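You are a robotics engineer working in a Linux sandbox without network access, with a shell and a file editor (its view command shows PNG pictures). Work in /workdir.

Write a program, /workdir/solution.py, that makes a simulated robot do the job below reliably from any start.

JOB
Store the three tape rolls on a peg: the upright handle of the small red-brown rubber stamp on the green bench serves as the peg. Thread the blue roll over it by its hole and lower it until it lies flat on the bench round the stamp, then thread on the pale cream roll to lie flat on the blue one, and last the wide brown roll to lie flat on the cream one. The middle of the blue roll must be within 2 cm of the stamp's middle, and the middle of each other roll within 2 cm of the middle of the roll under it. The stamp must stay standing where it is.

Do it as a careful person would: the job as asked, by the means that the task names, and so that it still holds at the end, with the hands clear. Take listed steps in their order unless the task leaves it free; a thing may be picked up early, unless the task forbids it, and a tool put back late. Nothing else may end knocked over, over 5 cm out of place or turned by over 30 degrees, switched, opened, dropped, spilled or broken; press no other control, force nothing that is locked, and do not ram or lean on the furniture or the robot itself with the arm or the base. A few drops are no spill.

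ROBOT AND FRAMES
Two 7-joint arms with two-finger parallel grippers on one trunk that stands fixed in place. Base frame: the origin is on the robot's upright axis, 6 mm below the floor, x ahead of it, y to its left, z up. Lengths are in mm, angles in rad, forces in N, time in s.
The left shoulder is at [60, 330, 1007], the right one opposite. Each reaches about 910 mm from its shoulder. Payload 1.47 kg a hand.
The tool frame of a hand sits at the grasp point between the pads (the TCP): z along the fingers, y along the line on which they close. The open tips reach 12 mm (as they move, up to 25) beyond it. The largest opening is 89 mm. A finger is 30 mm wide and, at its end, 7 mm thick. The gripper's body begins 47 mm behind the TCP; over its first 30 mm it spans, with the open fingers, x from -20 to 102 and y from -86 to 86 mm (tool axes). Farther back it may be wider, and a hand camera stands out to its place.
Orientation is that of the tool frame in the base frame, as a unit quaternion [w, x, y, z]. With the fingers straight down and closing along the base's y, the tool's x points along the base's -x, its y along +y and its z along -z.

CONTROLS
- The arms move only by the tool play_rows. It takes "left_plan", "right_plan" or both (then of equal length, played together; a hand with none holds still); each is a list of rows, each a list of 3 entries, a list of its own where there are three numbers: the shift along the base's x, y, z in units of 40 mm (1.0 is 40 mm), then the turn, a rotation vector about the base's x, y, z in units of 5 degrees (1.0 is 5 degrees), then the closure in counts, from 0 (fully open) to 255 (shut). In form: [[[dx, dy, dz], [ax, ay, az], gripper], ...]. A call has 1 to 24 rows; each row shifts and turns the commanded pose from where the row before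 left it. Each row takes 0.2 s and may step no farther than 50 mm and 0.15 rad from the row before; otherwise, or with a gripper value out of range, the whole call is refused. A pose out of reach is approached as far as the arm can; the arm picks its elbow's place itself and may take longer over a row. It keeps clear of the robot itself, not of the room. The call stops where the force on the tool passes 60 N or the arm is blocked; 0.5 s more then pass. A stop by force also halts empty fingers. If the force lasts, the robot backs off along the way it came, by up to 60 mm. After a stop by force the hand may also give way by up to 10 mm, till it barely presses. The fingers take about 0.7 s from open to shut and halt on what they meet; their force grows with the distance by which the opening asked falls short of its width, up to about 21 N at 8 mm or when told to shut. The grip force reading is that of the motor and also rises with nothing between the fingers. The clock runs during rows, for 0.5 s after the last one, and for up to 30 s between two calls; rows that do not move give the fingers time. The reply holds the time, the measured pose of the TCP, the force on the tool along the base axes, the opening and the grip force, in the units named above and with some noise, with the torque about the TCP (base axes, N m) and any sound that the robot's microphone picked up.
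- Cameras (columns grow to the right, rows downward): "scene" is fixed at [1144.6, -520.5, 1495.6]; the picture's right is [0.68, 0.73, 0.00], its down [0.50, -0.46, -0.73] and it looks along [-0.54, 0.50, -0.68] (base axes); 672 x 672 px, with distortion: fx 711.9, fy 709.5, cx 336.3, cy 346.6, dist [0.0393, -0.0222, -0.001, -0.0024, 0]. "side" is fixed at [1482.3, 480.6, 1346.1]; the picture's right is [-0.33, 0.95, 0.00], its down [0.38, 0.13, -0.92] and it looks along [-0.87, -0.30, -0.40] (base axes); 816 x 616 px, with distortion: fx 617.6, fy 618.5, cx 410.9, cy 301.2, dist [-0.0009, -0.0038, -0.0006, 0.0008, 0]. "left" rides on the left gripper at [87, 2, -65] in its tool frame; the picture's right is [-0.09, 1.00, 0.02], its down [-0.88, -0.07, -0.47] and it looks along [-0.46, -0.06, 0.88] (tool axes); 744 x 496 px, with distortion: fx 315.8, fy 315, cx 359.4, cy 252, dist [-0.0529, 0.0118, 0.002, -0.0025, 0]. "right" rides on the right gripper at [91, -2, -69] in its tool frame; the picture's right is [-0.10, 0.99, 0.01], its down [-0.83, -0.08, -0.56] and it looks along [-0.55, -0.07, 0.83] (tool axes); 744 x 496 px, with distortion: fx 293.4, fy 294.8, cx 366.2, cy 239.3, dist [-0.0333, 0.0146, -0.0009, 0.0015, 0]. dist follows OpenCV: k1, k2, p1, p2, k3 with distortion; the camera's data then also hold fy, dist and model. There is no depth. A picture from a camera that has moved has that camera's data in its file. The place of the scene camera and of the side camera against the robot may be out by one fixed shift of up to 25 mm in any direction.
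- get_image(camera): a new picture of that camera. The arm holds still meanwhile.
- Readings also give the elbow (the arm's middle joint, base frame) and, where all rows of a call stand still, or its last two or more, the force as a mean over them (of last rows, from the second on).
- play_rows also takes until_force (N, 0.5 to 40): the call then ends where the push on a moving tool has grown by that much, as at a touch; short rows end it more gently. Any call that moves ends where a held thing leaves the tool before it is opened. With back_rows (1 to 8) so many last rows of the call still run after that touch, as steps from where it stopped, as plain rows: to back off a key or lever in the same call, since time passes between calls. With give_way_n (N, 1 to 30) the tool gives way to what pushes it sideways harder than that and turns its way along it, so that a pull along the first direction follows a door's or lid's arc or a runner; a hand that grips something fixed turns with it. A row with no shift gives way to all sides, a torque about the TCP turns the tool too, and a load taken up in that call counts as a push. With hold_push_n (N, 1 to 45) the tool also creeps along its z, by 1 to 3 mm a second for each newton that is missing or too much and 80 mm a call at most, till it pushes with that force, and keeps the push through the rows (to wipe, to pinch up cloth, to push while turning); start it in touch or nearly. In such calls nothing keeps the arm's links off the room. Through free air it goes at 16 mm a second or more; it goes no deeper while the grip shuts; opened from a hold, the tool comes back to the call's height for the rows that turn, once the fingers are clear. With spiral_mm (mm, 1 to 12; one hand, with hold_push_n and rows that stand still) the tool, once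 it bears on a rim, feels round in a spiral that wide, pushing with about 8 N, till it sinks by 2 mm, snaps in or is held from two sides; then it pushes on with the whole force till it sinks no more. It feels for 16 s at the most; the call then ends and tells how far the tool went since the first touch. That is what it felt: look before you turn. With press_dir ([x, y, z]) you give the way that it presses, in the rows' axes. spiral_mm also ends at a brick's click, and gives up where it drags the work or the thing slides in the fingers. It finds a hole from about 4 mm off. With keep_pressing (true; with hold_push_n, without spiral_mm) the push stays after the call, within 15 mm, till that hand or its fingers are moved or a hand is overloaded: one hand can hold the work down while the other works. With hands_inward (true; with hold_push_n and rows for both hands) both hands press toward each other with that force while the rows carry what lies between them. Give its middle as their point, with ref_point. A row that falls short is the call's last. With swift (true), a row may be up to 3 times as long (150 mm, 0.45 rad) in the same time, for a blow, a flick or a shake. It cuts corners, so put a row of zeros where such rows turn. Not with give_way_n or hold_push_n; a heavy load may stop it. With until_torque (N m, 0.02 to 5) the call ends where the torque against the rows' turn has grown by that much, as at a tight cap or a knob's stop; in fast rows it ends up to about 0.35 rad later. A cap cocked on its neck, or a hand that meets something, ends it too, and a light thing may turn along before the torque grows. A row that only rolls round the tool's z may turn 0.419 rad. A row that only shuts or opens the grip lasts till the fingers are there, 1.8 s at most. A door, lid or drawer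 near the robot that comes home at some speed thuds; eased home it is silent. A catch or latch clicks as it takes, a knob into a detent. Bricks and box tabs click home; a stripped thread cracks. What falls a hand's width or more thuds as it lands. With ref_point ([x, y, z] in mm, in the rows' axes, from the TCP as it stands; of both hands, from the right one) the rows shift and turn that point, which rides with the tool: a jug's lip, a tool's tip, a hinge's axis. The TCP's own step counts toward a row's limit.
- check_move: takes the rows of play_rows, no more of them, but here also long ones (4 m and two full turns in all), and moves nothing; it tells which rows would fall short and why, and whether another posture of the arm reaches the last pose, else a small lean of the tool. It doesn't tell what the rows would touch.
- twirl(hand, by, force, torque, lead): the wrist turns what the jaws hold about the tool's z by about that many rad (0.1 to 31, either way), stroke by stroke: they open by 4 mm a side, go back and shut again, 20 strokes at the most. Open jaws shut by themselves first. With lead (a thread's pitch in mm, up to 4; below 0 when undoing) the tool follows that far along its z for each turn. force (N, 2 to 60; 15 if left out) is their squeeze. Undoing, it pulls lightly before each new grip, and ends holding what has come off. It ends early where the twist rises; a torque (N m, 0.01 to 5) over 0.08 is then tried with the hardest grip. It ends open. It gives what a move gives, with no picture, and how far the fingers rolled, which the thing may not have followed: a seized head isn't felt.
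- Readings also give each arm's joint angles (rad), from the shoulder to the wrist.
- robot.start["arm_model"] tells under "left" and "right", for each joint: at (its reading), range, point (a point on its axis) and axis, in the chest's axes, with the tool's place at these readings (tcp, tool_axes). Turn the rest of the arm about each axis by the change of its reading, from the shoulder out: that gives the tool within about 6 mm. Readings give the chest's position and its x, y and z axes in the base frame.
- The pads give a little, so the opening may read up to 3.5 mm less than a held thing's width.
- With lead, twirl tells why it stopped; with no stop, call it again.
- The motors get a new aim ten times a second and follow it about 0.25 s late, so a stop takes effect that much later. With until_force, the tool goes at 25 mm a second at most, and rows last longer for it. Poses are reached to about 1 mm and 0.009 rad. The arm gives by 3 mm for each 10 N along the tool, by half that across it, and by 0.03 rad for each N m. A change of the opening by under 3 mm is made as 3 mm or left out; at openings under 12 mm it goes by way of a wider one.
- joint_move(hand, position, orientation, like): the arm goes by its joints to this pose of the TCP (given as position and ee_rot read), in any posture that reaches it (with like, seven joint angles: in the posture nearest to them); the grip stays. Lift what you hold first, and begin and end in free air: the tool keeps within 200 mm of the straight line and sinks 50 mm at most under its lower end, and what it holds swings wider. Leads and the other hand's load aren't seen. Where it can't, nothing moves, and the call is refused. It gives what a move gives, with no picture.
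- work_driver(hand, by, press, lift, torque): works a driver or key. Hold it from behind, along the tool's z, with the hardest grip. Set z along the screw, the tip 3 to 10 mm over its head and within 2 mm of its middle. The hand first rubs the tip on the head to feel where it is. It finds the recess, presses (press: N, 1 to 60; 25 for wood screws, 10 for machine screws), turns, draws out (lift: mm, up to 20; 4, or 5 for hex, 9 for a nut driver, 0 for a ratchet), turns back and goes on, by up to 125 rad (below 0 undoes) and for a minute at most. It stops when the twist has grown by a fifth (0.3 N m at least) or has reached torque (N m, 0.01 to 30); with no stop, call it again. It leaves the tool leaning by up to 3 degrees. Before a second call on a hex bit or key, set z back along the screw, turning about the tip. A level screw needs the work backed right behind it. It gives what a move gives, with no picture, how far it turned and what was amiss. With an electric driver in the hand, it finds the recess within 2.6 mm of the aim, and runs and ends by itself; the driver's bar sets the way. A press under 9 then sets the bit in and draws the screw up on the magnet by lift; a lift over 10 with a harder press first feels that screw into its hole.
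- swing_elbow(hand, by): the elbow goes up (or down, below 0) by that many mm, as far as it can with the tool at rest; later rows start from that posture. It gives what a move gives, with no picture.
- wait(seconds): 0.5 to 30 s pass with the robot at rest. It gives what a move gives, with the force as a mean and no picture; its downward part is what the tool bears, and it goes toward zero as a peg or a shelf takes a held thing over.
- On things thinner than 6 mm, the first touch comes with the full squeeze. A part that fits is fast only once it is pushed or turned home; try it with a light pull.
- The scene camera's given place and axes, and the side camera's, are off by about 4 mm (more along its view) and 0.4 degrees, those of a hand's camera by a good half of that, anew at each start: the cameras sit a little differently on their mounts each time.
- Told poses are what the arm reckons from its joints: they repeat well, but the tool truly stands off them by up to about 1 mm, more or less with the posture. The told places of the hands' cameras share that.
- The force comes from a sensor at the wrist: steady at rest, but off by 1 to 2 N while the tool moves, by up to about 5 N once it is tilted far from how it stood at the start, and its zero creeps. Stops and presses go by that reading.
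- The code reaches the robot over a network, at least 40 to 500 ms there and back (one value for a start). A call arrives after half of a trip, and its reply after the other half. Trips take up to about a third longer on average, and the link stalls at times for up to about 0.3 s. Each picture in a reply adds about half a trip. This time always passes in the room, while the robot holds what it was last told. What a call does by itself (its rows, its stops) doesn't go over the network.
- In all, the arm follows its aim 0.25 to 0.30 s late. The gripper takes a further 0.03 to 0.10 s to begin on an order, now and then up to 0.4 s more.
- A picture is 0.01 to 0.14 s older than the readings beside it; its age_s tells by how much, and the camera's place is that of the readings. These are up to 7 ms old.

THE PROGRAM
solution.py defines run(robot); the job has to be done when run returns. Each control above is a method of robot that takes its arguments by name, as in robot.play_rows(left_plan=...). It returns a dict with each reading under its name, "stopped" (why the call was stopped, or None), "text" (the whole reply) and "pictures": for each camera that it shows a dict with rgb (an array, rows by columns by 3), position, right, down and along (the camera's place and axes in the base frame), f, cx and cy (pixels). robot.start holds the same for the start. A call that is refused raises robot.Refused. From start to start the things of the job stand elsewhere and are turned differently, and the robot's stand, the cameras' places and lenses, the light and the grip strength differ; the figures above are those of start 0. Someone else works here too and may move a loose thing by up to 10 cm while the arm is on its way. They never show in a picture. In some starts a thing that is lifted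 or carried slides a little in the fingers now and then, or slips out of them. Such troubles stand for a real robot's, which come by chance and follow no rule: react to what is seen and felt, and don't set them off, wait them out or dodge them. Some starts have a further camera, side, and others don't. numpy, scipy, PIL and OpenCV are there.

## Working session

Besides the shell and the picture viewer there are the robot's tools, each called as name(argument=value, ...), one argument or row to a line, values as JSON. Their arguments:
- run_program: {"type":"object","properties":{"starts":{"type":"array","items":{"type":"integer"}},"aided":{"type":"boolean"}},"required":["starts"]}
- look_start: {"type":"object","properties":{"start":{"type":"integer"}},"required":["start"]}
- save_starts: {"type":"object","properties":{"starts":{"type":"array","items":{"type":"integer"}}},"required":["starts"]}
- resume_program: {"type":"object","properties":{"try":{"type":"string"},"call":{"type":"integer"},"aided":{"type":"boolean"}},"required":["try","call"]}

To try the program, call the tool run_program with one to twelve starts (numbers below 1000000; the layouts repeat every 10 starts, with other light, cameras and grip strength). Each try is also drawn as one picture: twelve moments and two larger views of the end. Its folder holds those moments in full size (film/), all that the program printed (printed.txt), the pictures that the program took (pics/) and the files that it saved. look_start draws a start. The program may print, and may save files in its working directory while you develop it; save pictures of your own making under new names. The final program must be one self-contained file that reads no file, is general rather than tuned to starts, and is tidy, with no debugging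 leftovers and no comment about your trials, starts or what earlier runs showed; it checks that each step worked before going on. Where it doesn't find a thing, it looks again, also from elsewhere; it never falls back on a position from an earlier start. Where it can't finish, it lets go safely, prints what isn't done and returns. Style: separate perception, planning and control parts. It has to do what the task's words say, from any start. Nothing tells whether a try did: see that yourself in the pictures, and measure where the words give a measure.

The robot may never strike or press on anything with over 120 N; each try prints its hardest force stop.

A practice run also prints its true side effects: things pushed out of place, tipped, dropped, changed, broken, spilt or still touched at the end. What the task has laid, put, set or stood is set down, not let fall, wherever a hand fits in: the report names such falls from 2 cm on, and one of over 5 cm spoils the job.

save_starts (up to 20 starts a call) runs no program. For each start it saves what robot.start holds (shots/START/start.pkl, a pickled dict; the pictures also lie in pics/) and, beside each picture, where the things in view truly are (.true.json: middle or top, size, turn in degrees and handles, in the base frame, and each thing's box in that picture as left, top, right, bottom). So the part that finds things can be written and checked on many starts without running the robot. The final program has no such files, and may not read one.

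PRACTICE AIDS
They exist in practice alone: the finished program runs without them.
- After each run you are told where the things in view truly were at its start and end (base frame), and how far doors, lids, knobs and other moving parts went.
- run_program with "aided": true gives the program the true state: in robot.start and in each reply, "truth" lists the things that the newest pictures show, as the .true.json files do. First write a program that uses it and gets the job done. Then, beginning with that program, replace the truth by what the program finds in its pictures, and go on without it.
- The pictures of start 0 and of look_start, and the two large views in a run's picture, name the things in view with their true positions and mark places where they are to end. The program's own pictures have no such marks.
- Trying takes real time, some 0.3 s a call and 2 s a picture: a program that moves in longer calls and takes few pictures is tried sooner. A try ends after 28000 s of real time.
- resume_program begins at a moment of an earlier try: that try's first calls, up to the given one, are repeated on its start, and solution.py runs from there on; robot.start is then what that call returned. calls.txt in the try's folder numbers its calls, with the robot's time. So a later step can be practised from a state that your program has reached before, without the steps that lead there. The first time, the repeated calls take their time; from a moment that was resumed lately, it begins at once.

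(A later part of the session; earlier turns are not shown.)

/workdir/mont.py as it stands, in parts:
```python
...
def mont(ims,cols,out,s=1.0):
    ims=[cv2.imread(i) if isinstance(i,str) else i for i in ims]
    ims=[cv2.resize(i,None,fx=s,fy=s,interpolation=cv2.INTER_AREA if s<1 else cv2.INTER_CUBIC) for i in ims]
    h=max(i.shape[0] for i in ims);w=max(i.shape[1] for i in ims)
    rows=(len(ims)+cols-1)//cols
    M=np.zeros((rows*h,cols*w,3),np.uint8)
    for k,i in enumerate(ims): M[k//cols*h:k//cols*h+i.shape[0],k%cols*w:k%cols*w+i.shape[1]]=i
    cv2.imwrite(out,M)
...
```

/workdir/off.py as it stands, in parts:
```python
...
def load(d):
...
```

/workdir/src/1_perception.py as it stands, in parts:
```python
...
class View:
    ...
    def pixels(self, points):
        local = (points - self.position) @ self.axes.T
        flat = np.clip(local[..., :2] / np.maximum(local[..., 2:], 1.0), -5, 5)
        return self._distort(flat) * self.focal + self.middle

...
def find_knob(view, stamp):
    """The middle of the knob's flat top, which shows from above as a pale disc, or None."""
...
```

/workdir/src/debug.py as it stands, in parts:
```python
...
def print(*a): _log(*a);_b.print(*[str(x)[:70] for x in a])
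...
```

```bash
cd /workdir && cat src/4_job.py src/debug.py src/collect.py off.py mont.py
```

```text
# ======================================================================================
# The job
# ======================================================================================

MOST_ROUNDS = 30
CENTRED = 9.0  # a stacked roll's middle is within this of the knob


class Impasse(Exception):
    """The job cannot be finished."""


class Job:
    """Surveys the bench, moves one roll, and surveys again, until the stack stands."""

    def __init__(self, robot):
        self.robot = robot
        self.cameras = Cameras(robot)
        self.arms = {hand: Arm(robot, hand) for hand in HANDS}
        self.reaches = {hand: Reach(robot.start, hand) for hand in HANDS}
        self.rolls, self.stamp, self.bench = {}, None, None
        self.stacked = []  # the rolls set down on the peg, lowest first
        self.plan = None  # the plan under way
        self.tried = []  # the plans taken up since a roll was last moved
        self.held = None  # the roll in the fingers, in the tool frame

    @property
    def arm(self):
        return self.arms[self.plan.hand]

    @property
    def loose(self):
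        return ORDER[len(self.stacked):]

    @property
    def loose_rolls(self):
        return [self.rolls[name] for name in self.loose if name in self.rolls]

    @property
    def seat(self):
        """Where the middle of the next roll's underside has to go."""
        return self.stamp.foot + sum(self.rolls[name].height for name in self.stacked) * UP

    def others(self, name):
        return [self.stamp] + [roll for roll in self.rolls.values() if roll.name != name]

    def rolls_at_peg(self, radius):
        """The loose rolls that come within that radius of the peg."""
        return [roll for roll in self.loose_rolls
                if level_distance(roll.middle, self.stamp.foot) < radius + roll.outer]

    def do(self):
        for hand, arm in self.arms.items():
            arm.open_to(TUCKED)
            arm.move(Pose(self.reaches[hand].station(400, -30).position, arm.pose.axes))
        for hand, arm in self.arms.items():
            arm.rest_at(self.reaches[hand].rest)
        for _ in range(MOST_ROUNDS):
            try:
                self.let_go()
                self.survey()
                if not self.loose:
                    return
                self.move_next_roll()
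            except (Setback, self.robot.Refused) as setback:
                print(f"Setback: {setback}")
        raise Impasse("too many setbacks")

    # ---- Looking round ---------------------------------------------------------------

    def survey(self):
        """Find all the things afresh, and check the roll that was threaded last."""
        view_sets = []
        for hand in sorted(HANDS, key=lambda hand: self.arms[hand].pose.position[2]):
            arm, reach = self.arms[hand], self.reaches[hand]
            view = self.cameras.view_from(arm, reach.lookout)
            arm.rest_at(reach.rest)
            view_sets.append([view, self.cameras.hand_view(arm)])
        for name in self.loose:
            roll = (self.search if name == self.loose[0] else self.sight)(name, view_sets)
            if roll:
                self.rolls[name] = roll
        self.check_stack(view_sets)
        if not self.stacked:
            self.stamp = self.search("stamp", view_sets)
        for roll, level in product(self.loose_rolls, (self.stamp.foot[2], self.seat[2])):
            if abs(roll.lowest - level) < 12:
                self.rolls[roll.name] = replace(roll, top=roll.top + (level - roll.lowest) * UP)
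        self.bench = BenchMap(sum(view_sets, []), self.stamp.foot[2], self.others(None))

    def sight(self, name, view_sets):
        """The named roll or the stamp as these views show it, or None."""
        views = sum(view_sets, [])
        if name == "stamp":
            level = min(roll.lowest for roll in self.rolls.values())
            return find_stamp(view_sets, level) or self.hidden_stamp()
        level = self.stamp.foot[2] + 40 if self.stamp else self.reaches["left"].shoulder[2] - 210
        known = self.rolls.get(name, Roll(name, None, HOLE_RADIUS, ROLL_RADIUS[name]))
        roll = find_roll(view_sets, replace(known, top=WORK_MIDDLE + level * UP, axis=UP),
                         WORK_HALF)
        if self.bench and len(views) > 2 and not (roll and roll.tilt < STEEP):
            return find_fallen_roll(views, known, self.bench) or roll
        return roll

    def hidden_stamp(self):
        """The stamp as last seen, if a fallen roll is in the way of seeing it now."""
        return self.stamp if self.stamp and self.rolls_at_peg(30) else None

    def search(self, name, view_sets):
        """Sight a thing; if need be look again from elsewhere, adding to the views."""
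        thing = self.sight(name, view_sets)
        if thing:
            return thing
        hints = [self.sight(name, [[self.cameras.view(camera)]]) for camera in self.cameras.fixed]
        hints.append(self.stamp if name == "stamp" else self.rolls.get(name))
        places = [hint.top for hint in hints if hint]
        places += [WORK_MIDDLE + (0, share * WORK_HALF[1], 0) for share in (0.1, -0.2, 0.7, -0.7)]
        for place in places:
            hand = "left" if place[1] > 0 else "right"
            arm, reach = self.arms[hand], self.reaches[hand]
            view_sets.append([self.cameras.view_from(arm, pose)
                              for pose in reach.lookouts_on(place)])
            arm.rest_at(reach.rest)
            thing = self.sight(name, view_sets)
            if thing:
                return thing
        raise Impasse("the stamp is not seen standing" if name == "stamp" else
                      f"the {name} roll is not seen on the bench")

    def check_stack(self, view_sets):
        """Count the top roll as loose again unless it still lies flat round the peg."""
        while self.stacked and not self.rolls_at_peg(self.rolls[self.stacked[-1]].outer):
            laid = self.rolls[self.stacked[-1]]
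            seen = self.search(laid.name, view_sets)
            shift = (seen.top - laid.top) * (1, 1, 0)
            if seen.tilt < 2 * FLAT and np.linalg.norm(shift) < 16:
                return
            stamp = replace(self.stamp, foot=self.stamp.foot + shift)
            if np.linalg.norm(shift) > laid.inner and any(
                    knob_in_place(view, stamp) for view in sum(view_sets, [])):
                self.shift_stack(shift)
                return
            self.rolls[self.stacked.pop()] = seen

    def shift_stack(self, shift):
        self.stamp = replace(self.stamp, foot=self.stamp.foot + shift)
        for name in self.stacked:
            self.rolls[name] = replace(self.rolls[name], top=self.rolls[name].top + shift)

    # ---- Choosing a move -------------------------------------------------------------

    def move_next_roll(self):
        """Thread the next roll, or else move whichever roll stands in the way of that."""
        roll, *waiting = self.loose_rolls
        round_peg = roll.tilt < STEEP and level_distance(roll.middle, self.seat) < roll.inner - 3
        in_the_way = [other for other in self.rolls_at_peg(roll.outer + 8) if other is not roll]
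        if not round_peg:
            in_the_way += self.rolls_at_peg(42 if self.stacked else 12)
        if in_the_way:
            self.move_aside(max(in_the_way, key=lambda other: other.top[2]))
            return
        headings = any_heading() if self.stacked else headings_along(self.stamp)
        if not self.choose_plan(roll, self.seat, headings, waiting):
            self.move_aside(roll)
            return
        if round_peg or self.stacked:
            self.inspect_stack(roll if round_peg else self.rolls[self.stacked[-1]])
        else:
            self.inspect_stamp()
        self.pick(roll.name)
        if not round_peg:
            self.pass_knob()
        self.seat_roll()
        if not self.loose:
            self.inspect_stack(self.rolls[roll.name])

    def move_aside(self, roll):
        """Lay the roll on a free spot that both hands reach well."""
        def cost(spots):
            stretch = np.max([level_distance(spots, reach.shoulder)
                              for reach in self.reaches.values()], axis=0)
            return (stretch + 5 * np.maximum(150 - level_distance(spots, self.stamp.foot), 0)
                    + 5 * np.maximum(60 - level_distance(spots, roll.top), 0)
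                    + 2 * level_distance(spots, roll.top))

        others = self.others(roll.name)
        for spot in free_spots(roll, others, self.bench, cost):
            if self.choose_plan(roll, spot, any_heading(), others):
                self.pick(roll.name)
                self.set_down(spot, self.plan.place_heading)
                return
        raise Impasse(f"no hand can move the {roll.name} roll")

    def choose_plan(self, roll, foot, headings, around_goal):
        """Adopt the best plan that its arm can follow; tells whether there is one."""
        faces = [roll, roll.flipped] if roll.tilt > np.radians(75) else [roll]
        goal = roll.lying_on(foot)
        options = [(cost, plan, face) for face in faces for cost, plan in possible_plans(
            face, goal, headings, self.reaches, self.others(roll.name), around_goal, self.bench)]
        refused = []
        for _ in range(min(len(options), 12)):
            plan, face = best_of((-cost - sum(map(plan.likeness, self.tried + 3 * refused)),
                                  (plan, face)) for cost, plan, face in options)
            if self.arms[plan.hand].can_follow(self.key_poses(plan, face, goal)):
                self.plan, self.rolls[roll.name] = plan, face
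                self.tried.append(plan)
                return True
            refused.append(plan)
        return False

    def key_poses(self, plan, roll, goal):
        pick = grip_pose(roll, plan.pick_heading, plan.side)
        place = grip_pose(goal, plan.place_heading, plan.side)
        height = self.stamp.top[2] + HEADROOM
        return [roll_viewing_pose(roll, plan.pick_heading, plan.side, self.bench), pick,
                pick.shifted((height - roll.lowest) * UP),
                place.shifted((height - goal.lowest) * UP), place]

    # ---- Looking closely -------------------------------------------------------------

    def view_at(self, pose):
        return self.cameras.view_from(self.arm, *route(self.arm.pose, pose, self.bench))

    def peg_views(self):
        """Two close views of the peg, with the camera turned as it will be to thread."""
        poses = peg_viewing_poses(self.stamp.foot, self.plan.place_heading, self.plan.side)
        return [self.view_at(pose) for pose in poses]

    def inspect_stamp(self):
        stamp = find_stamp([self.peg_views()], self.stamp.foot[2])
        if not stamp or level_distance(stamp.foot, self.stamp.foot) > 25:
            raise Setback("the stamp is not seen where it was")
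        turn = (stamp.yaw - self.stamp.yaw + np.pi / 2) % np.pi - np.pi / 2
        self.stamp = stamp
        if abs(turn) > np.radians(12):
            raise Setback("the stamp has been turned")
        self.plan = replace(self.plan, place_heading=self.plan.place_heading + turn)

    def inspect_stack(self, top_roll):
        """Measure the seat by the knob and by the uppermost roll round it."""
        views = self.peg_views()
        is_stacked = top_roll.name in self.stacked
        seen = find_roll([views], top_roll)
        if not seen or level_distance(seen.top, top_roll.top) > 25:
            raise Setback(f"the {top_roll.name} roll is not seen where it was")
        self.shift_stack(((seen.top[2] if is_stacked else seen.lowest) - self.seat[2]) * UP)
        knob = find_knob(views[-1], self.stamp)
        if knob is None:
            raise Setback("the knob is not seen")
        apart = level_distance(knob, seen.top) > CENTRED
        knob_strayed = level_distance(knob, self.seat) > level_distance(seen.top, self.seat)
        if apart and knob_strayed and seen.tilt < FLAT:
            self.right_stamp(knob)
            raise Setback("the stamp was leaning")
        if is_stacked and (apart or seen.tilt > FLAT):
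            self.stacked.pop()
            raise Setback(f"the {seen.name} roll does not lie true")
        self.shift_stack(knob - self.stamp.top)

    def right_stamp(self, knob):
        """Ease a stamp that has jammed aslant in the lowest roll back upright."""
        start, end = righting_poses(self.stamp, knob, self.plan.place_heading)
        self.arm.open_to(2.0)
        self.arm.move(travel_pose(start, self.bench))
        self.arm.feel(start.position - self.arm.pose.position, GUARDED_STEP)
        self.arm.feel(end.position - start.position, TOUCH_STEP)
        self.arm.move(start, step=GUARDED_STEP)

    def inspect_roll(self, expected):
        """Measure the roll on the way down; ends with the open fingers over its wall."""
        arm, plan = self.arm, self.plan
        far = self.view_at(roll_viewing_pose(expected, plan.pick_heading, plan.side, self.bench))
        roll = find_roll([[far]], expected)
        if not roll or level_distance(roll.top, expected.top) > 18 + 12 * np.sin(roll.tilt):
            raise Setback(f"the {expected.name} roll is not seen where it was")
        hover = hover_pose(roll, plan.pick_heading, plan.side)
        arm.open_to(grip_width(roll) + plan.play)
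        near = self.cameras.view_from(arm, travel_pose(hover, self.bench), hover)
        seen, share = measure_roll([far, near], roll)
        if share < CLOSE_RIM_SHARE:
            raise Setback(f"the {roll.name} roll is not seen where it was")
        return seen

    def feel_sight_error(self, seen):
        """Touch the roll's upper face, to learn how far the camera misjudges heights."""
        arm, plan, doubt = self.arm, self.plan, 16.0
        hover = hover_pose(seen, plan.pick_heading, plan.side)
        arm.move(hover)
        arm.open_to(2.0)
        if not (arm.feel((doubt - HOVER) * UP, GUARDED_STEP)
                or arm.feel(-2 * doubt * UP, TOUCH_STEP)):
            raise Setback(f"the {seen.name} roll was not felt where it was seen")
        error = hover.position[2] - HOVER - arm.pose.position[2]
        arm.move(hover)
        arm.open_to(grip_width(seen) + plan.play)
        again, share = fit_roll([self.cameras.hand_view(arm)], seen)
        if abs(error) > doubt or share < CLOSE_RIM_SHARE or level_distance(again.top, seen.top) > 4:
            raise Setback(f"the {seen.name} roll is not seen where it was")
        arm.sight_error = error * UP @ hover.axes

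    def check_hold(self):
        """Measure how the roll sits in the fingers now; gives the view."""
        arm = self.arm
        view = self.cameras.hand_view(arm)
        seen = arm.holds_something and find_held_roll(view, self.held.moved(arm.pose))
        if not seen:
            raise Setback(f"the {self.held.name} roll is not seen in the fingers")
        self.held = seen.moved(arm.pose.inverse())
        if seen.tilt > STEEP:
            raise Setback(f"the {seen.name} roll hangs askew")
        return view

    # ---- Moving a roll ---------------------------------------------------------------

    def pick(self, name):
        arm, plan = self.arm, self.plan
        seen = self.inspect_roll(self.rolls[name])
        if arm.sight_error is None and seen.tilt < FLAT:
            self.feel_sight_error(seen)
        error = np.zeros(3) if arm.sight_error is None else arm.sight_error
        roll = replace(seen, top=seen.top - arm.pose.axes @ error)
        grip = grip_pose(roll, plan.pick_heading, plan.side)
        arm.move(grip.shifted((grip_depth(roll) + 14) * roll.axis))
        arm.feel(grip.position - arm.pose.position, GUARDED_STEP)
        if np.linalg.norm(grip.position - arm.pose.position) < 6:
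            arm.open_to(0)
            if abs(arm.opening - grip_width(roll)) < 7:
                self.held = seen.moved(grip.inverse())
                return
            arm.open_to(max(arm.opening, grip_width(roll)) + NARROW_PLAY)
        arm.move(hover_pose(roll, plan.pick_heading, plan.side), step=SLOW_STEP)
        raise Setback(f"the fingers missed the wall of the {name} roll")

    def carry(self, foot, heading):
        """Lift the held roll to the height of foot, see how it hangs, and bring it there."""
        arm = self.arm
        arm.move(*lifting_poses(arm.pose, self.held, foot[2], self.others(self.held.name)),
                 step=CARRY_STEP)
        self.check_hold()
        end = holding_pose(self.held, heading, foot)
        arm.move(*route(arm.pose, end, self.bench, self.held.convex_parts()), step=CARRY_STEP)

    def lower(self, drop, step):
        """Lower the held roll until it touches; tells whether it did."""
        touched = self.arm.feel(-drop * UP, step)
        if not self.arm.holds_something:
            raise Setback(f"the {self.held.name} roll slipped out of the fingers")
        return touched

    @property
    def seat_approach(self):
        """How high over its seat a roll clears the roll under it or the stamp's block."""
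        return 14.0 + (0 if self.stacked else BLOCK_LEVELS[1])

    def pass_knob(self):
        """Bring the held roll over the knob and lower it until it is near its seat."""
        heading, over = self.plan.place_heading, self.stamp.top + HEADROOM * UP
        self.carry(over, heading)
        if not knob_in_place(self.check_hold(), self.stamp):
            raise Setback("the knob is not under the roll")
        self.arm.move(holding_pose(self.held, heading, over))
        self.lower(over[2] - self.seat[2] - self.seat_approach, GUARDED_STEP)

    def seat_roll(self):
        """Centre the held roll round the peg, lower it until its seat bears it, and let go."""
        arm, seat, approach = self.arm, self.seat, self.seat_approach
        if self.held.moved(arm.pose).lowest < seat[2] + approach - 5:
            self.carry(seat + approach * UP, self.plan.place_heading)
        for _ in range(3):
            self.check_hold()
            if self.held.moved(arm.pose).lowest > seat[2] + approach + 10:
                break
            start = holding_pose(self.held, self.plan.place_heading, seat + approach * UP)
            arm.move(start)
            touched = self.lower(approach + 10, TOUCH_STEP)
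            roll = self.held.moved(arm.pose)
            if touched and roll.foot[2] < seat[2] + 7:
                self.rolls[roll.name] = roll.lying_on(seat)
                self.stacked.append(roll.name)
                self.release()
                return
            arm.move(start, step=SLOW_STEP)
        raise Setback(f"the {self.held.name} roll did not come to lie on its seat")

    def set_down(self, spot, heading):
        """Carry the held roll over everything to a spot on the bench, and lay it there."""
        self.carry(np.append(spot[:2], self.stamp.top[2] + HEADROOM), heading)
        self.arm.move(holding_pose(self.held, heading, spot + 60 * UP), step=CARRY_STEP)
        if not (self.lower(42, GUARDED_STEP) or self.lower(40, TOUCH_STEP)):
            raise Setback(f"nothing bears the {self.held.name} roll")
        self.release()

    def release(self):
        """Open only a little, and draw the fingers up and away from the hole's middle."""
        arm = self.arm
        self.held = None
        self.tried.clear()
        arm.open_to(arm.opening + 5.5)
        away = self.plan.side * arm.pose.axes[:, 1]
        arm.move(arm.pose.shifted(25 * UP + 2 * away), step=SLOW_STEP)
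        arm.move(arm.pose.shifted(92 * UP + 15 * away))
        arm.open_to(TUCKED)

    # ---- After a setback -------------------------------------------------------------

    def let_go(self):
        """Lay down what is still held, and raise the hand clear of the things."""
        if not self.plan:
            return
        arm = self.arm
        for attempt in range(3):
            if self.still_holding():
                try:
                    self.lay_down_anywhere(attempt)
                except (Setback, self.robot.Refused) as setback:
                    print(f"Setback: {setback}")
        if self.still_holding():
            arm.feel(-150 * UP, GUARDED_STEP)
            self.release()
        if hand_height(arm.pose, TUCKED, self.bench) < TRAVEL_HEIGHT - 10:
            arm.move(travel_pose(arm.pose, self.bench), step=2 * SLOW_STEP)
        if abs(arm.opening - TUCKED) > 4:
            arm.open_to(TUCKED)

    def still_holding(self):
        if self.held:
            self.arm.pause()
            if not self.arm.holds_something:
                self.held = None
                self.tried.clear()
        return self.held is not None

    def lay_down_anywhere(self, attempt):
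        """Lay the held roll on a free spot, well away from a stamp that may have been moved."""
        roll, plan = self.rolls[self.held.name], self.plan
        others = self.others(roll.name)

        def cost(spots):
            return (level_distance(spots, roll.top)
                    + 20 * np.maximum(215 - level_distance(spots, self.stamp.foot), 0))

        for spot in free_spots(roll, others, self.bench, cost)[attempt:]:
            options = place_options(roll.lying_on(spot), any_heading(), plan.side,
                                    self.reaches[plan.hand], others, self.bench)
            for _, heading in sorted(options)[:1]:
                self.set_down(spot, heading)
                return
        self.set_down(np.append(roll.foot[:2], self.bench.level), plan.pick_heading)


def run(robot):
    job = Job(robot)
    try:
        job.do()
        print("Done: the blue, cream and brown rolls lie stacked round the stamp.")
    except (Impasse, Setback, robot.Refused) as trouble:
        print(f"Not done: {trouble}. Not on the peg: {', '.join(job.loose) or 'none'}.")
        try:
            job.let_go()
        except (Setback, robot.Refused) as setback:
            print(f"The hand could not be drawn clear: {setback}")


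# ---------------- development logging (not part of the final program)
import builtins as _b, pickle as _pk, time as _t
np.set_printoptions(precision=1,suppress=True,linewidth=200)
def _log(*a):
    with open('out.txt','a') as f: _b.print(*a,file=f)
def print(*a): _log(*a);_b.print(*[str(x)[:70] for x in a])
def _s(t):
    if isinstance(t,Roll): return f"{t.name}{t.top} r{t.inner:.1f}/{t.outer:.1f} tilt{np.degrees(t.tilt):.1f}"+(f"@{np.degrees(np.arctan2(t.axis[1],t.axis[0])):.0f}" if t.tilt>.05 else '')
    if isinstance(t,Stamp): return f"stamp{t.foot} yaw{np.degrees(t.yaw):.1f} s{t.scale:.2f}"
    if isinstance(t,Plan): return f"{t.hand} {t.side} {np.degrees(t.pick_heading):.0f} {np.degrees(t.place_heading):.0f} {t.play}"
    return str(t)
_views=[];_stage=[''];_truth={}
_N={'masking tape':'blue','clear tape roll':'cream','brown tape roll':'brown','rubber stamp':'stamp'}
def _wrap(cls,name,show):
    f=getattr(cls,name,None)
    if f is None: return
    def g(self,*a,**k):
        if cls is Job: _stage[0]=name
        r=f(self,*a,**k);o=show(self,r,a)
        if o is not None: _log(name,*map(_s,o))
        return r
    setattr(cls,name,g)
class _Spy:
    def __init__(s,r): s.r=r
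    def __getattr__(s,n): return getattr(s.r,n)
    def get_image(s,**k):
        r=s.r.get_image(**k)
        _truth.update({_N[t['name']]:t for t in r.get('truth') or [] if t['name'] in _N});return r
_ci=Cameras.__init__
Cameras.__init__=lambda s,r:_ci(s,_Spy(r))
def _hv(c,v,a):
    arm=a[0];_views.append(dict(tag=_stage[0],hand=arm.hand,pos=arm.pose.position,axes=arm.pose.axes,opening=arm.opening,cam=v.position,truth=dict(_truth),q=arm.reading[arm.hand+'_joint angles']));_pk.dump(_views,open('log.pkl','wb'))
def _T(): return '\n   TRUE '+' '.join(f"{n}{t['centre']}t{t['tilt']}"+(f"y{t['yaw']}" if n=='stamp' else '') for n,t in _truth.items()) if _truth else ''
_wrap(Cameras,'hand_view',_hv)
_wrap(Job,'survey',lambda j,r,a:[round(_t.process_time()),j.stacked,j.stamp,*j.rolls.values(),_T()])
_wrap(Job,'choose_plan',lambda j,r,a:[r,j.plan,a[1]])
_wrap(Job,'inspect_stamp',lambda j,r,a:[j.stamp,j.seat])
_wrap(Job,'inspect_stack',lambda j,r,a:[j.stamp,j.seat])
_wrap(Job,'inspect_roll',lambda j,r,a:[r])
_wrap(Job,'pick',lambda j,r,a:[j.arm.reading['time'],j.arm.pose.position,j.arm.opening,j.arm.pose.axes@(j.arm.sight_error if j.arm.sight_error is not None else np.zeros(3))])
_wrap(Job,'check_hold',lambda j,r,a:[j.held.moved(j.arm.pose),j.arm.opening])
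_wrap(Job,'lower',lambda j,r,a:[j.arm.reading['time'],r,j.held.moved(j.arm.pose).foot-j.seat])
_wrap(Arm,'can_follow',lambda j,r,a:None if r else [r])

# ---------------- practice only: let a roll go beside the peg, to get pictures of leaning rolls
_thread=Job.thread
def _drop(j):
    rng=np.random.default_rng(int(j.robot.start['pictures']['scene']['rgb'].sum()))
    k=rng.integers(3);off=rng.uniform(28,55)*level_direction(rng.uniform(0,6.3));edge=rng.random()<0.25
    if len(j.stacked)!=k: return _thread(j)
    over=j.stamp.top[2]+HEADROOM
    a=j.arm
    if edge:
        r=j.held.moved(a.pose);a.move(a.pose.shifted(80*UP))
        ax=hand_axes(j.plan.pick_heading,LEAN-np.radians(86));p=Pose(r.foot+(r.outer+25)*UP-ax@j.held.foot,ax)
        a.move(p);a.feel(-40*UP,2);a.open_to(45);a.move(a.pose.shifted(40*ax@j.held.axis),step=10);a.move(a.pose.shifted(120*UP))
    else:
        j.carry(np.append(j.seat[:2],over)+off,j.plan.place_heading);a.open_to(40);a.pause();a.move(a.pose.shifted(40*UP))
    a.open_to(TUCKED);_stage[0]='after'
    for h in (a.hand,'left' if a.hand=='right' else 'right'): j.cameras.views_from(j.arms[h],j.reaches[h].lookouts())
    _log(k,off,edge,_T());j.plan=None
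    raise Impasse('practice')
Job.thread=_drop
import glob,json,pickle,time,sys
exec(''.join(open(f).read() for f in sorted(glob.glob('/workdir/src/[0-3]*.py'))))
np.set_printoptions(precision=2,suppress=True,linewidth=200)
def pic(f):
    p=json.load(open(f[:-4]+'.json'));p['rgb']=cv2.imread(f)[...,::-1].copy();return p
def thing(n,t):
    if n=='stamp': return Stamp(np.array([*t['centre'][:2],t['foot_top_z'][0]]),np.radians(t['yaw']))
    return Roll(n,np.array(t['centre'])+ROLL_HEIGHT[n]/2*UP,HOLE_RADIUS,ROLL_RADIUS[n])
def load(d):
    log=pickle.load(open(d+'/log.pkl','rb'))
    fs=[f for f in sorted(glob.glob(d+'/pics/*.png')) if '/000_' not in f and ('left' in f or 'right' in f)]
    G={h:white_balance(pic(d+f'/pics/000_{h}.png')) for h in HANDS}
    for e,f in zip(log,fs):
        p=pic(f);assert np.allclose(p['position'],e['cam'],atol=.2)
        e['pose']=Pose(e['pos'],e['axes']);e['f']=f
        e['view']=View(p,G[e['hand']]).without([e['pose'].place(q) for q in finger_parts(e['opening'],3.)])
        e['T']={n:thing(n,t) for n,t in e['truth'].items()}
    return log
def stats(S):
    for k,x in S.items():
        x=np.array(x);print(k,len(x),'\n  min',x.min(0),'\n  med',np.median(x,0),'\n  max',x.max(0))
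DIRS=sorted(glob.glob('/workdir/runs/00[56]_*'))
import cv2,numpy as np,sys
def mont(ims,cols,out,s=1.0):
    ims=[cv2.imread(i) if isinstance(i,str) else i for i in ims]
    ims=[cv2.resize(i,None,fx=s,fy=s,interpolation=cv2.INTER_AREA if s<1 else cv2.INTER_CUBIC) for i in ims]
    h=max(i.shape[0] for i in ims);w=max(i.shape[1] for i in ims)
    rows=(len(ims)+cols-1)//cols
    M=np.zeros((rows*h,cols*w,3),np.uint8)
    for k,i in enumerate(ims): M[k//cols*h:k//cols*h+i.shape[0],k%cols*w:k%cols*w+i.shape[1]]=i
    cv2.imwrite(out,M)
if __name__=='__main__':
    mont(sys.argv[4:],int(sys.argv[2]),sys.argv[1],float(sys.argv[3]))
```

```bash
cd /workdir && sed -n 165,200p src/1_perception.py; sed -n 200,225p src/1_perception.py; cat runs/010_start3/out.txt | cut -c1-260; ls runs/010_start3 runs/010_start3/pics | head -100
```

```text
        return self._read(self._room, points)


# ---- Rolls ---------------------------------------------------------------------------

def tape_colour(view, roll):
    """Which roll the upper face looks like, or None."""
    radius = 0.35 * roll.inner + 0.65 * roll.outer
    rgb, usable = view.colours(roll.top + radius * roll.radials(60))
    if usable.mean() < 0.3:
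        return None
    rgb = rgb[usable]
    if np.median(blueness(rgb)) > 0.15:
        return "blue"
    if not -0.15 < np.median(redness(rgb)) < 0.35:
        return None
    warmth = np.percentile(np.log((rgb[:, 0] + 4) / (rgb[:, 2] + 4)), 75)
    return "brown" if warmth + np.percentile(redness(rgb), 75) > 0.26 else "cream"


def roll_guesses(view, expected, half):
    """Pairs of concentric circles round the expected roll that look like it."""
    cell, scales = 2.0, np.geomspace(0.78, 1.4, 16)
    grid = plane_grid(expected.top, half, cell, expected.axis)
    rgb, usable = view.colours(grid)
    shades = np.log(cv2.GaussianBlur(rgb, (0, 0), 0.6) + 15)
    slope = np.gradient(shades, axis=0) + 1j * np.gradient(shades, axis=1)
    edges = usable * (slope ** 2).sum(axis=-1) / ((abs(slope) ** 2).sum(axis=-1) + 0.004)
    spectrum = fft.fft2(edges.astype(np.complex64))
    rows, columns = (cell * count * fft.fftfreq(count) for count in edges.shape)
    offset = (rows[:, None] + 1j * columns).astype(np.complex64)
    reach, facing = abs(offset), np.exp(-2j * np.angle(offset))

    def circle_score(radius):
        ring = np.maximum(1 - abs(reach - np.float32(radius)) / cell, 0)
        return fft.ifft2(spectrum * fft.fft2(ring * facing / ring.sum())).real
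        return fft.ifft2(spectrum * fft.fft2(ring * facing / ring.sum())).real

    scores = np.array([np.minimum(circle_score(scale * expected.inner),
                                  circle_score(scale * expected.outer)) for scale in scales])
    best = scores.max(axis=0)
    guesses = []
    for i, j in np.argwhere((best == ndimage.maximum_filter(best, 25)) & (best > 0.25)):
        top = view.position + (grid[i, j] - view.position) / scales[scores[:, i, j].argmax()]
        guess = replace(expected, top=top)
        if tape_colour(view, guess) == expected.name:
            guesses.append((best[i, j], guess))
    return guesses


def clear_rims(view, roll, radials):
    """For each rim: whether it is outer, whether it is lower, and where it makes an edge.

    Light comes from above, so the face stands out from a wall that looks up less.
    The lower rims are used only where they tell a tilt.
    """
    for outer, radius in enumerate((roll.inner, roll.outer)):
        normals = radials if outer else -radials
        sights = view.position - roll.foot - radius * radials
        wall_shows = np.sum(normals * sights, axis=1) > 0
        yield outer, 0, ~wall_shows | (roll.axis[2] > normals[:, 2] + 0.3)
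        if roll.tilt > 2 * FLAT:
survey 4 [] stamp[681.3 -53.1 767.7] yaw87.4 s1.01 blue[613.7 155.5 792.9] r37.1/56.6 tilt0.0 cream[ 596.1 -238.7  791.9] r37.3/50.5 tilt0.0 brown[616.6 314.6 816.1] r37.4/52.2 tilt0.0 
   TRUE blue[613.0, 154.0, 773.0]t0 cream[595.0, -242.0, 773.0]t0 brown[616.0, 314.0, 785.0]t0 stamp[680.0, -54.0, 800.0]t0y87.0
choose_plan True left 1 -80 267 28.0 [681.3 -53.1 767.7]
inspect_stamp stamp[681.6 -53.  768.3] yaw87.5 s1.00 [681.6 -53.  768.3]
inspect_roll blue[614.3 155.8 792. ] r37.5/56.0 tilt0.0
pick 59.5 [569.7 153.5 795. ] 21.1 [0.1 0.  6. ]
check_hold blue[616.1 156.4 893.6] r37.5/56.0 tilt0.5 21.1
check_hold blue[680.9 -52.6 893.8] r37.5/56.0 tilt0.1 21.1
lower 70.5 False [-0.3  0.  33.3]
check_hold blue[681.9 -52.6 826.7] r37.5/56.0 tilt0.2 21.1
lower 77.2 True [ 0.7 -0.3 -0.8]
survey 8 ['blue'] stamp[681.6 -53.  768.3] yaw87.5 s1.00 blue[681.6 -53.  793.3] r37.5/56.0 tilt0.0 cream[ 595.7 -236.5  792.5] r37.1/50.3 tilt0.0 brown[616.5 314.8 816.7] r37.3/52.1 tilt0.0 
   TRUE blue[680.0, -55.0, 773.0]t0 cream[595.0, -242.0, 773.0]t0 brown[616.0, 314.0, 785.0]t0 stamp[680.0, -54.0, 800.0]t0y87.0
choose_plan True right -1 70 80 28.0 [681.6 -53.  793.3]
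Setback: the stamp was leaning
survey 12 ['blue'] stamp[681.6 -53.  757. ] yaw87.5 s1.00 blue[681.6 -53.  781.9] r37.5/56.0 tilt0.0 cream[ 596.2 -238.9  793.7] r37.3/50.5 tilt0.0 brown[616.4 314.7 805.2] r37.3/52.0 tilt0.0 
   TRUE blue[680.0, -55.0, 773.0]t0 cream[595.0, -242.0, 773.0]t0 brown[616.0, 314.0, 785.0]t0 stamp[681.0, -53.0, 800.0]t0y87.0
choose_plan True right 1 60 70 28.0 [681.6 -53.  781.9]
Setback: the stamp was leaning
survey 15 ['blue'] stamp[681.6 -53.  757.8] yaw87.5 s1.00 blue[681.6 -53.  782.8] r37.5/56.0 tilt0.0 cream[ 596.6 -240.   782.1] r37.4/50.6 tilt0.0 brown[616.9 314.9 806.2] r37.4/52.2 tilt0.0 
   TRUE blue[680.0, -55.0, 773.0]t0 cream[595.0, -242.0, 773.0]t0 brown[616.0, 314.0, 785.0]t0 stamp[681.0, -53.0, 800.0]t0y87.0
choose_plan True left 1 -100 -90 28.0 [681.6 -53.  782.8]
inspect_stack stamp[682.6 -50.5 766.1] yaw87.5 s1.00 [682.6 -50.5 791.1]
inspect_roll cream[ 596.7 -241.4  791.3] r37.4/49.7 tilt0.0
pick 205.8 [ 556.4 -228.4  795. ] 15.6 [-0. -0.  6.]
check_hold cream[ 598.  -240.7  890.5] r37.4/49.7 tilt1.6 15.6
check_hold cream[683.8 -51.1 884. ] r37.4/49.7 tilt1.2 12.4
lower 216.8 False [-0.2 -0.9 14.6]
check_hold cream[682.5 -50.3 829.2] r37.4/49.7 tilt0.4 12.4
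lower 221.3 True [ 0.9 -0.3  2.3]
survey 19 ['blue', 'cream'] stamp[682.6 -50.5 766.1] yaw87.5 s1.00 blue[682.6 -50.5 791.1] r37.5/56.0 tilt0.0 cream[682.6 -50.5 814.9] r37.4/49.7 tilt0.0 brown[616.6 314.6 814.5] r37.4/52.1 tilt0.0 
   TRUE blue[680.0, -55.0, 773.0]t0 cream[681.0, -52.0, 798.0]t0 brown[616.0, 314.0, 785.0]t0 stamp[681.0, -53.0, 800.0]t0y87.0
choose_plan True left -1 -60 -80 28.0 [682.6 -50.5 814.9]
inspect_stack stamp[682.1 -48.  767.5] yaw87.5 s1.00 [682.1 -48.  816.3]
inspect_roll brown[617.2 315.  814.7] r37.6/51.7 tilt0.0
pick 263.2 [650.4 339.7 813.9] 21.1 [-0. -0.  6.]
check_hold brown[617.7 316.6 915.8] r37.6/51.7 tilt0.8 21.1
check_hold brown[682. -48. 916.] r37.6/51.7 tilt0.2 21.1
lower 274.3 False [-0.1  0.3 13.2]
check_hold brown[682.1 -47.8 877.8] r37.6/51.7 tilt0.1 21.1
lower 279.2 True [ 0.5 -0.2  0.1]
inspect_stack stamp[682.6 -50.5 767. ] yaw87.5 s1.00 [682.6 -50.5 863.8]
survey 21 ['blue', 'cream', 'brown'] stamp[682.6 -50.5 767. ] yaw87.5 s1.00 blue[682.6 -50.5 791.9] r37.5/56.0 tilt0.0 cream[682.6 -50.5 815.8] r37.4/49.7 tilt0.0 brown[682.6 -50.5 863.8] r37.6/51.7 tilt0.0 
   TRUE blue[680.0, -55.0, 773.0]t0 cream[681.0, -52.0, 798.0]t0 brown[681.0, -50.0, 834.0]t0 stamp[681.0, -53.0, 800.0]t0y87.0
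Done: the blue, cream and brown rolls lie stacked round the stamp.
runs/010_start3:
calls.txt
film
film.png
log.pkl
out.txt
pics
printed.txt
solution.py

runs/010_start3/pics:
000_left.json
000_left.png
000_right.json
000_right.png
000_scene.json
000_scene.png
000_side.json
000_side.png
010_left.json
010_left.png
013_left.json
013_left.png
015_right.json
015_right.png
018_right.json
018_right.png
022_left.json
022_left.png
024_left.json
024_left.png
027_left.json
027_left.png
030_left.json
030_left.png
039_left.json
039_left.png
046_left.json
046_left.png
048_left.json
048_left.png
052_left.json
052_left.png
063_left.json
063_left.png
066_left.json
066_left.png
068_right.json
068_right.png
071_right.json
071_right.png
075_right.json
075_right.png
077_right.json
077_right.png
090_right.json
090_right.png
093_right.json
093_right.png
095_left.json
095_left.png
097_left.json
097_left.png
101_right.json
101_right.png
103_right.json
103_right.png
116_right.json
116_right.png
118_right.json
118_right.png
120_left.json
120_left.png
123_left.json
123_left.png
126_left.json
126_left.png
129_left.json
129_left.png
131_left.json
131_left.png
134_left.json
134_left.png
140_left.json
140_left.png
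142_left.json
142_left.png
146_left.json
146_left.png
155_left.json
155_left.png
157_left.json
157_left.png
159_right.json
159_right.png
161_right.json
161_right.png
165_left.json
165_left.png
167_left.json
```

```bash
cd /workdir && cat > t8.py <<'E'
from off import *
import mont
ims=[]
for d in ['runs/010_start3','runs/010_start12','runs/010_start1','runs/010_start11']:
    L=load(d)
    for i,e in enumerate(L):
        if e['tag']=='inspect_stack' and L[i-1]['tag']=='inspect_stack':
            st=e['T']['stamp'];v=e['view']
            k=find_knob(v,st)
            k0=find_knob(L[i-1]['view'],st)
            print(d,i,e['hand'],'cam-top',v.position-st.top,'knob err',None if k is None else k-st.top,None if k0 is None else k0-st.top)
            p=v.pixels(st.top).astype(int)
            im=cv2.imread(e['f']);im=cv2.copyMakeBorder(im,150,150,150,150,0)
            if k is not None: cv2.circle(im,tuple(v.pixels(k).astype(int)+150),2,(0,255,255),-1)
            cv2.circle(im,tuple(p+150),2,(255,255,0),-1)
            ims.append(im[p[1]:p[1]+300,p[0]:p[0]+300])
mont.mont(ims,5,'v/knobs.png',1.0)
E
python3 t8.py
```

```text
runs/010_start3 17 right cam-top [ -14.2 -103.8  191.1] knob err [ -9. -40.   0.] [-27.5 -36.    0. ]
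runs/010_start3 23 right cam-top [ -33.  -100.6  179.6] knob err [-13.5 -40.    0. ] [  1.5 -12.    0. ]
runs/010_start3 29 left cam-top [  2.1 105.4 177.1] knob err [1. 1. 0.] [-23.   11.5   0. ]
runs/010_start3 40 left cam-top [-13.7 106.5 185.1] knob err [1.5 1.5 0. ] [0. 1. 0.]
runs/010_start3 47 left cam-top [-14.3 109.  185.7] knob err [ 2. -1.  0.] [ 0.  -1.5  0. ]
runs/010_start12 17 right cam-top [-39.8 -91.7 186.1] knob err [-0.5 -3.5  0. ] [-30.5  -4.5   0. ]
runs/010_start12 26 right cam-top [-39.7 -94.9 183.7] knob err [-1. -4.  0.] [-31.   -5.5   0. ]
runs/010_start12 37 left cam-top [-19.6  99.  180.8] knob err [0.5 3.  0. ] [-0.5  2.   0. ]
runs/010_start12 45 left cam-top [-19.2 105.4 183.9] knob err [0.5 3.  0. ] [-1.   2.5  0. ]
runs/010_start12 53 left cam-top [-19.4 105.3 183.4] knob err [0.5 3.  0. ] [-1.  2.  0.]
runs/010_start12 60 left cam-top [-18.6 104.6 182.2] knob err [0.5 1.5 0. ] [0.  0.5 0. ]
runs/010_start1 17 left cam-top [-15.  103.4 182.9] knob err [0. 1. 0.] [-24.5  37.5   0. ]
runs/010_start1 28 left cam-top [-15.1 105.2 183.7] knob err [-0.5  2.5  0. ] [-1.5  2.   0. ]
runs/010_start1 35 left cam-top [-14.6 105.7 182.6] knob err [0. 1. 0.] [0.5 1.  0. ]
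runs/010_start11 17 left cam-top [-17.9 106.6 186.4] knob err [0.  0.5 0. ] [-25.    7.5   0. ]
runs/010_start11 28 left cam-top [-17.6 106.6 185.6] knob err [-0.5  2.   0. ] [-1.5  1.5  0. ]
runs/010_start11 35 left cam-top [-18.3 106.5 184. ] knob err [-0.5  0.5  0. ] [-0.5  0.   0. ]
```

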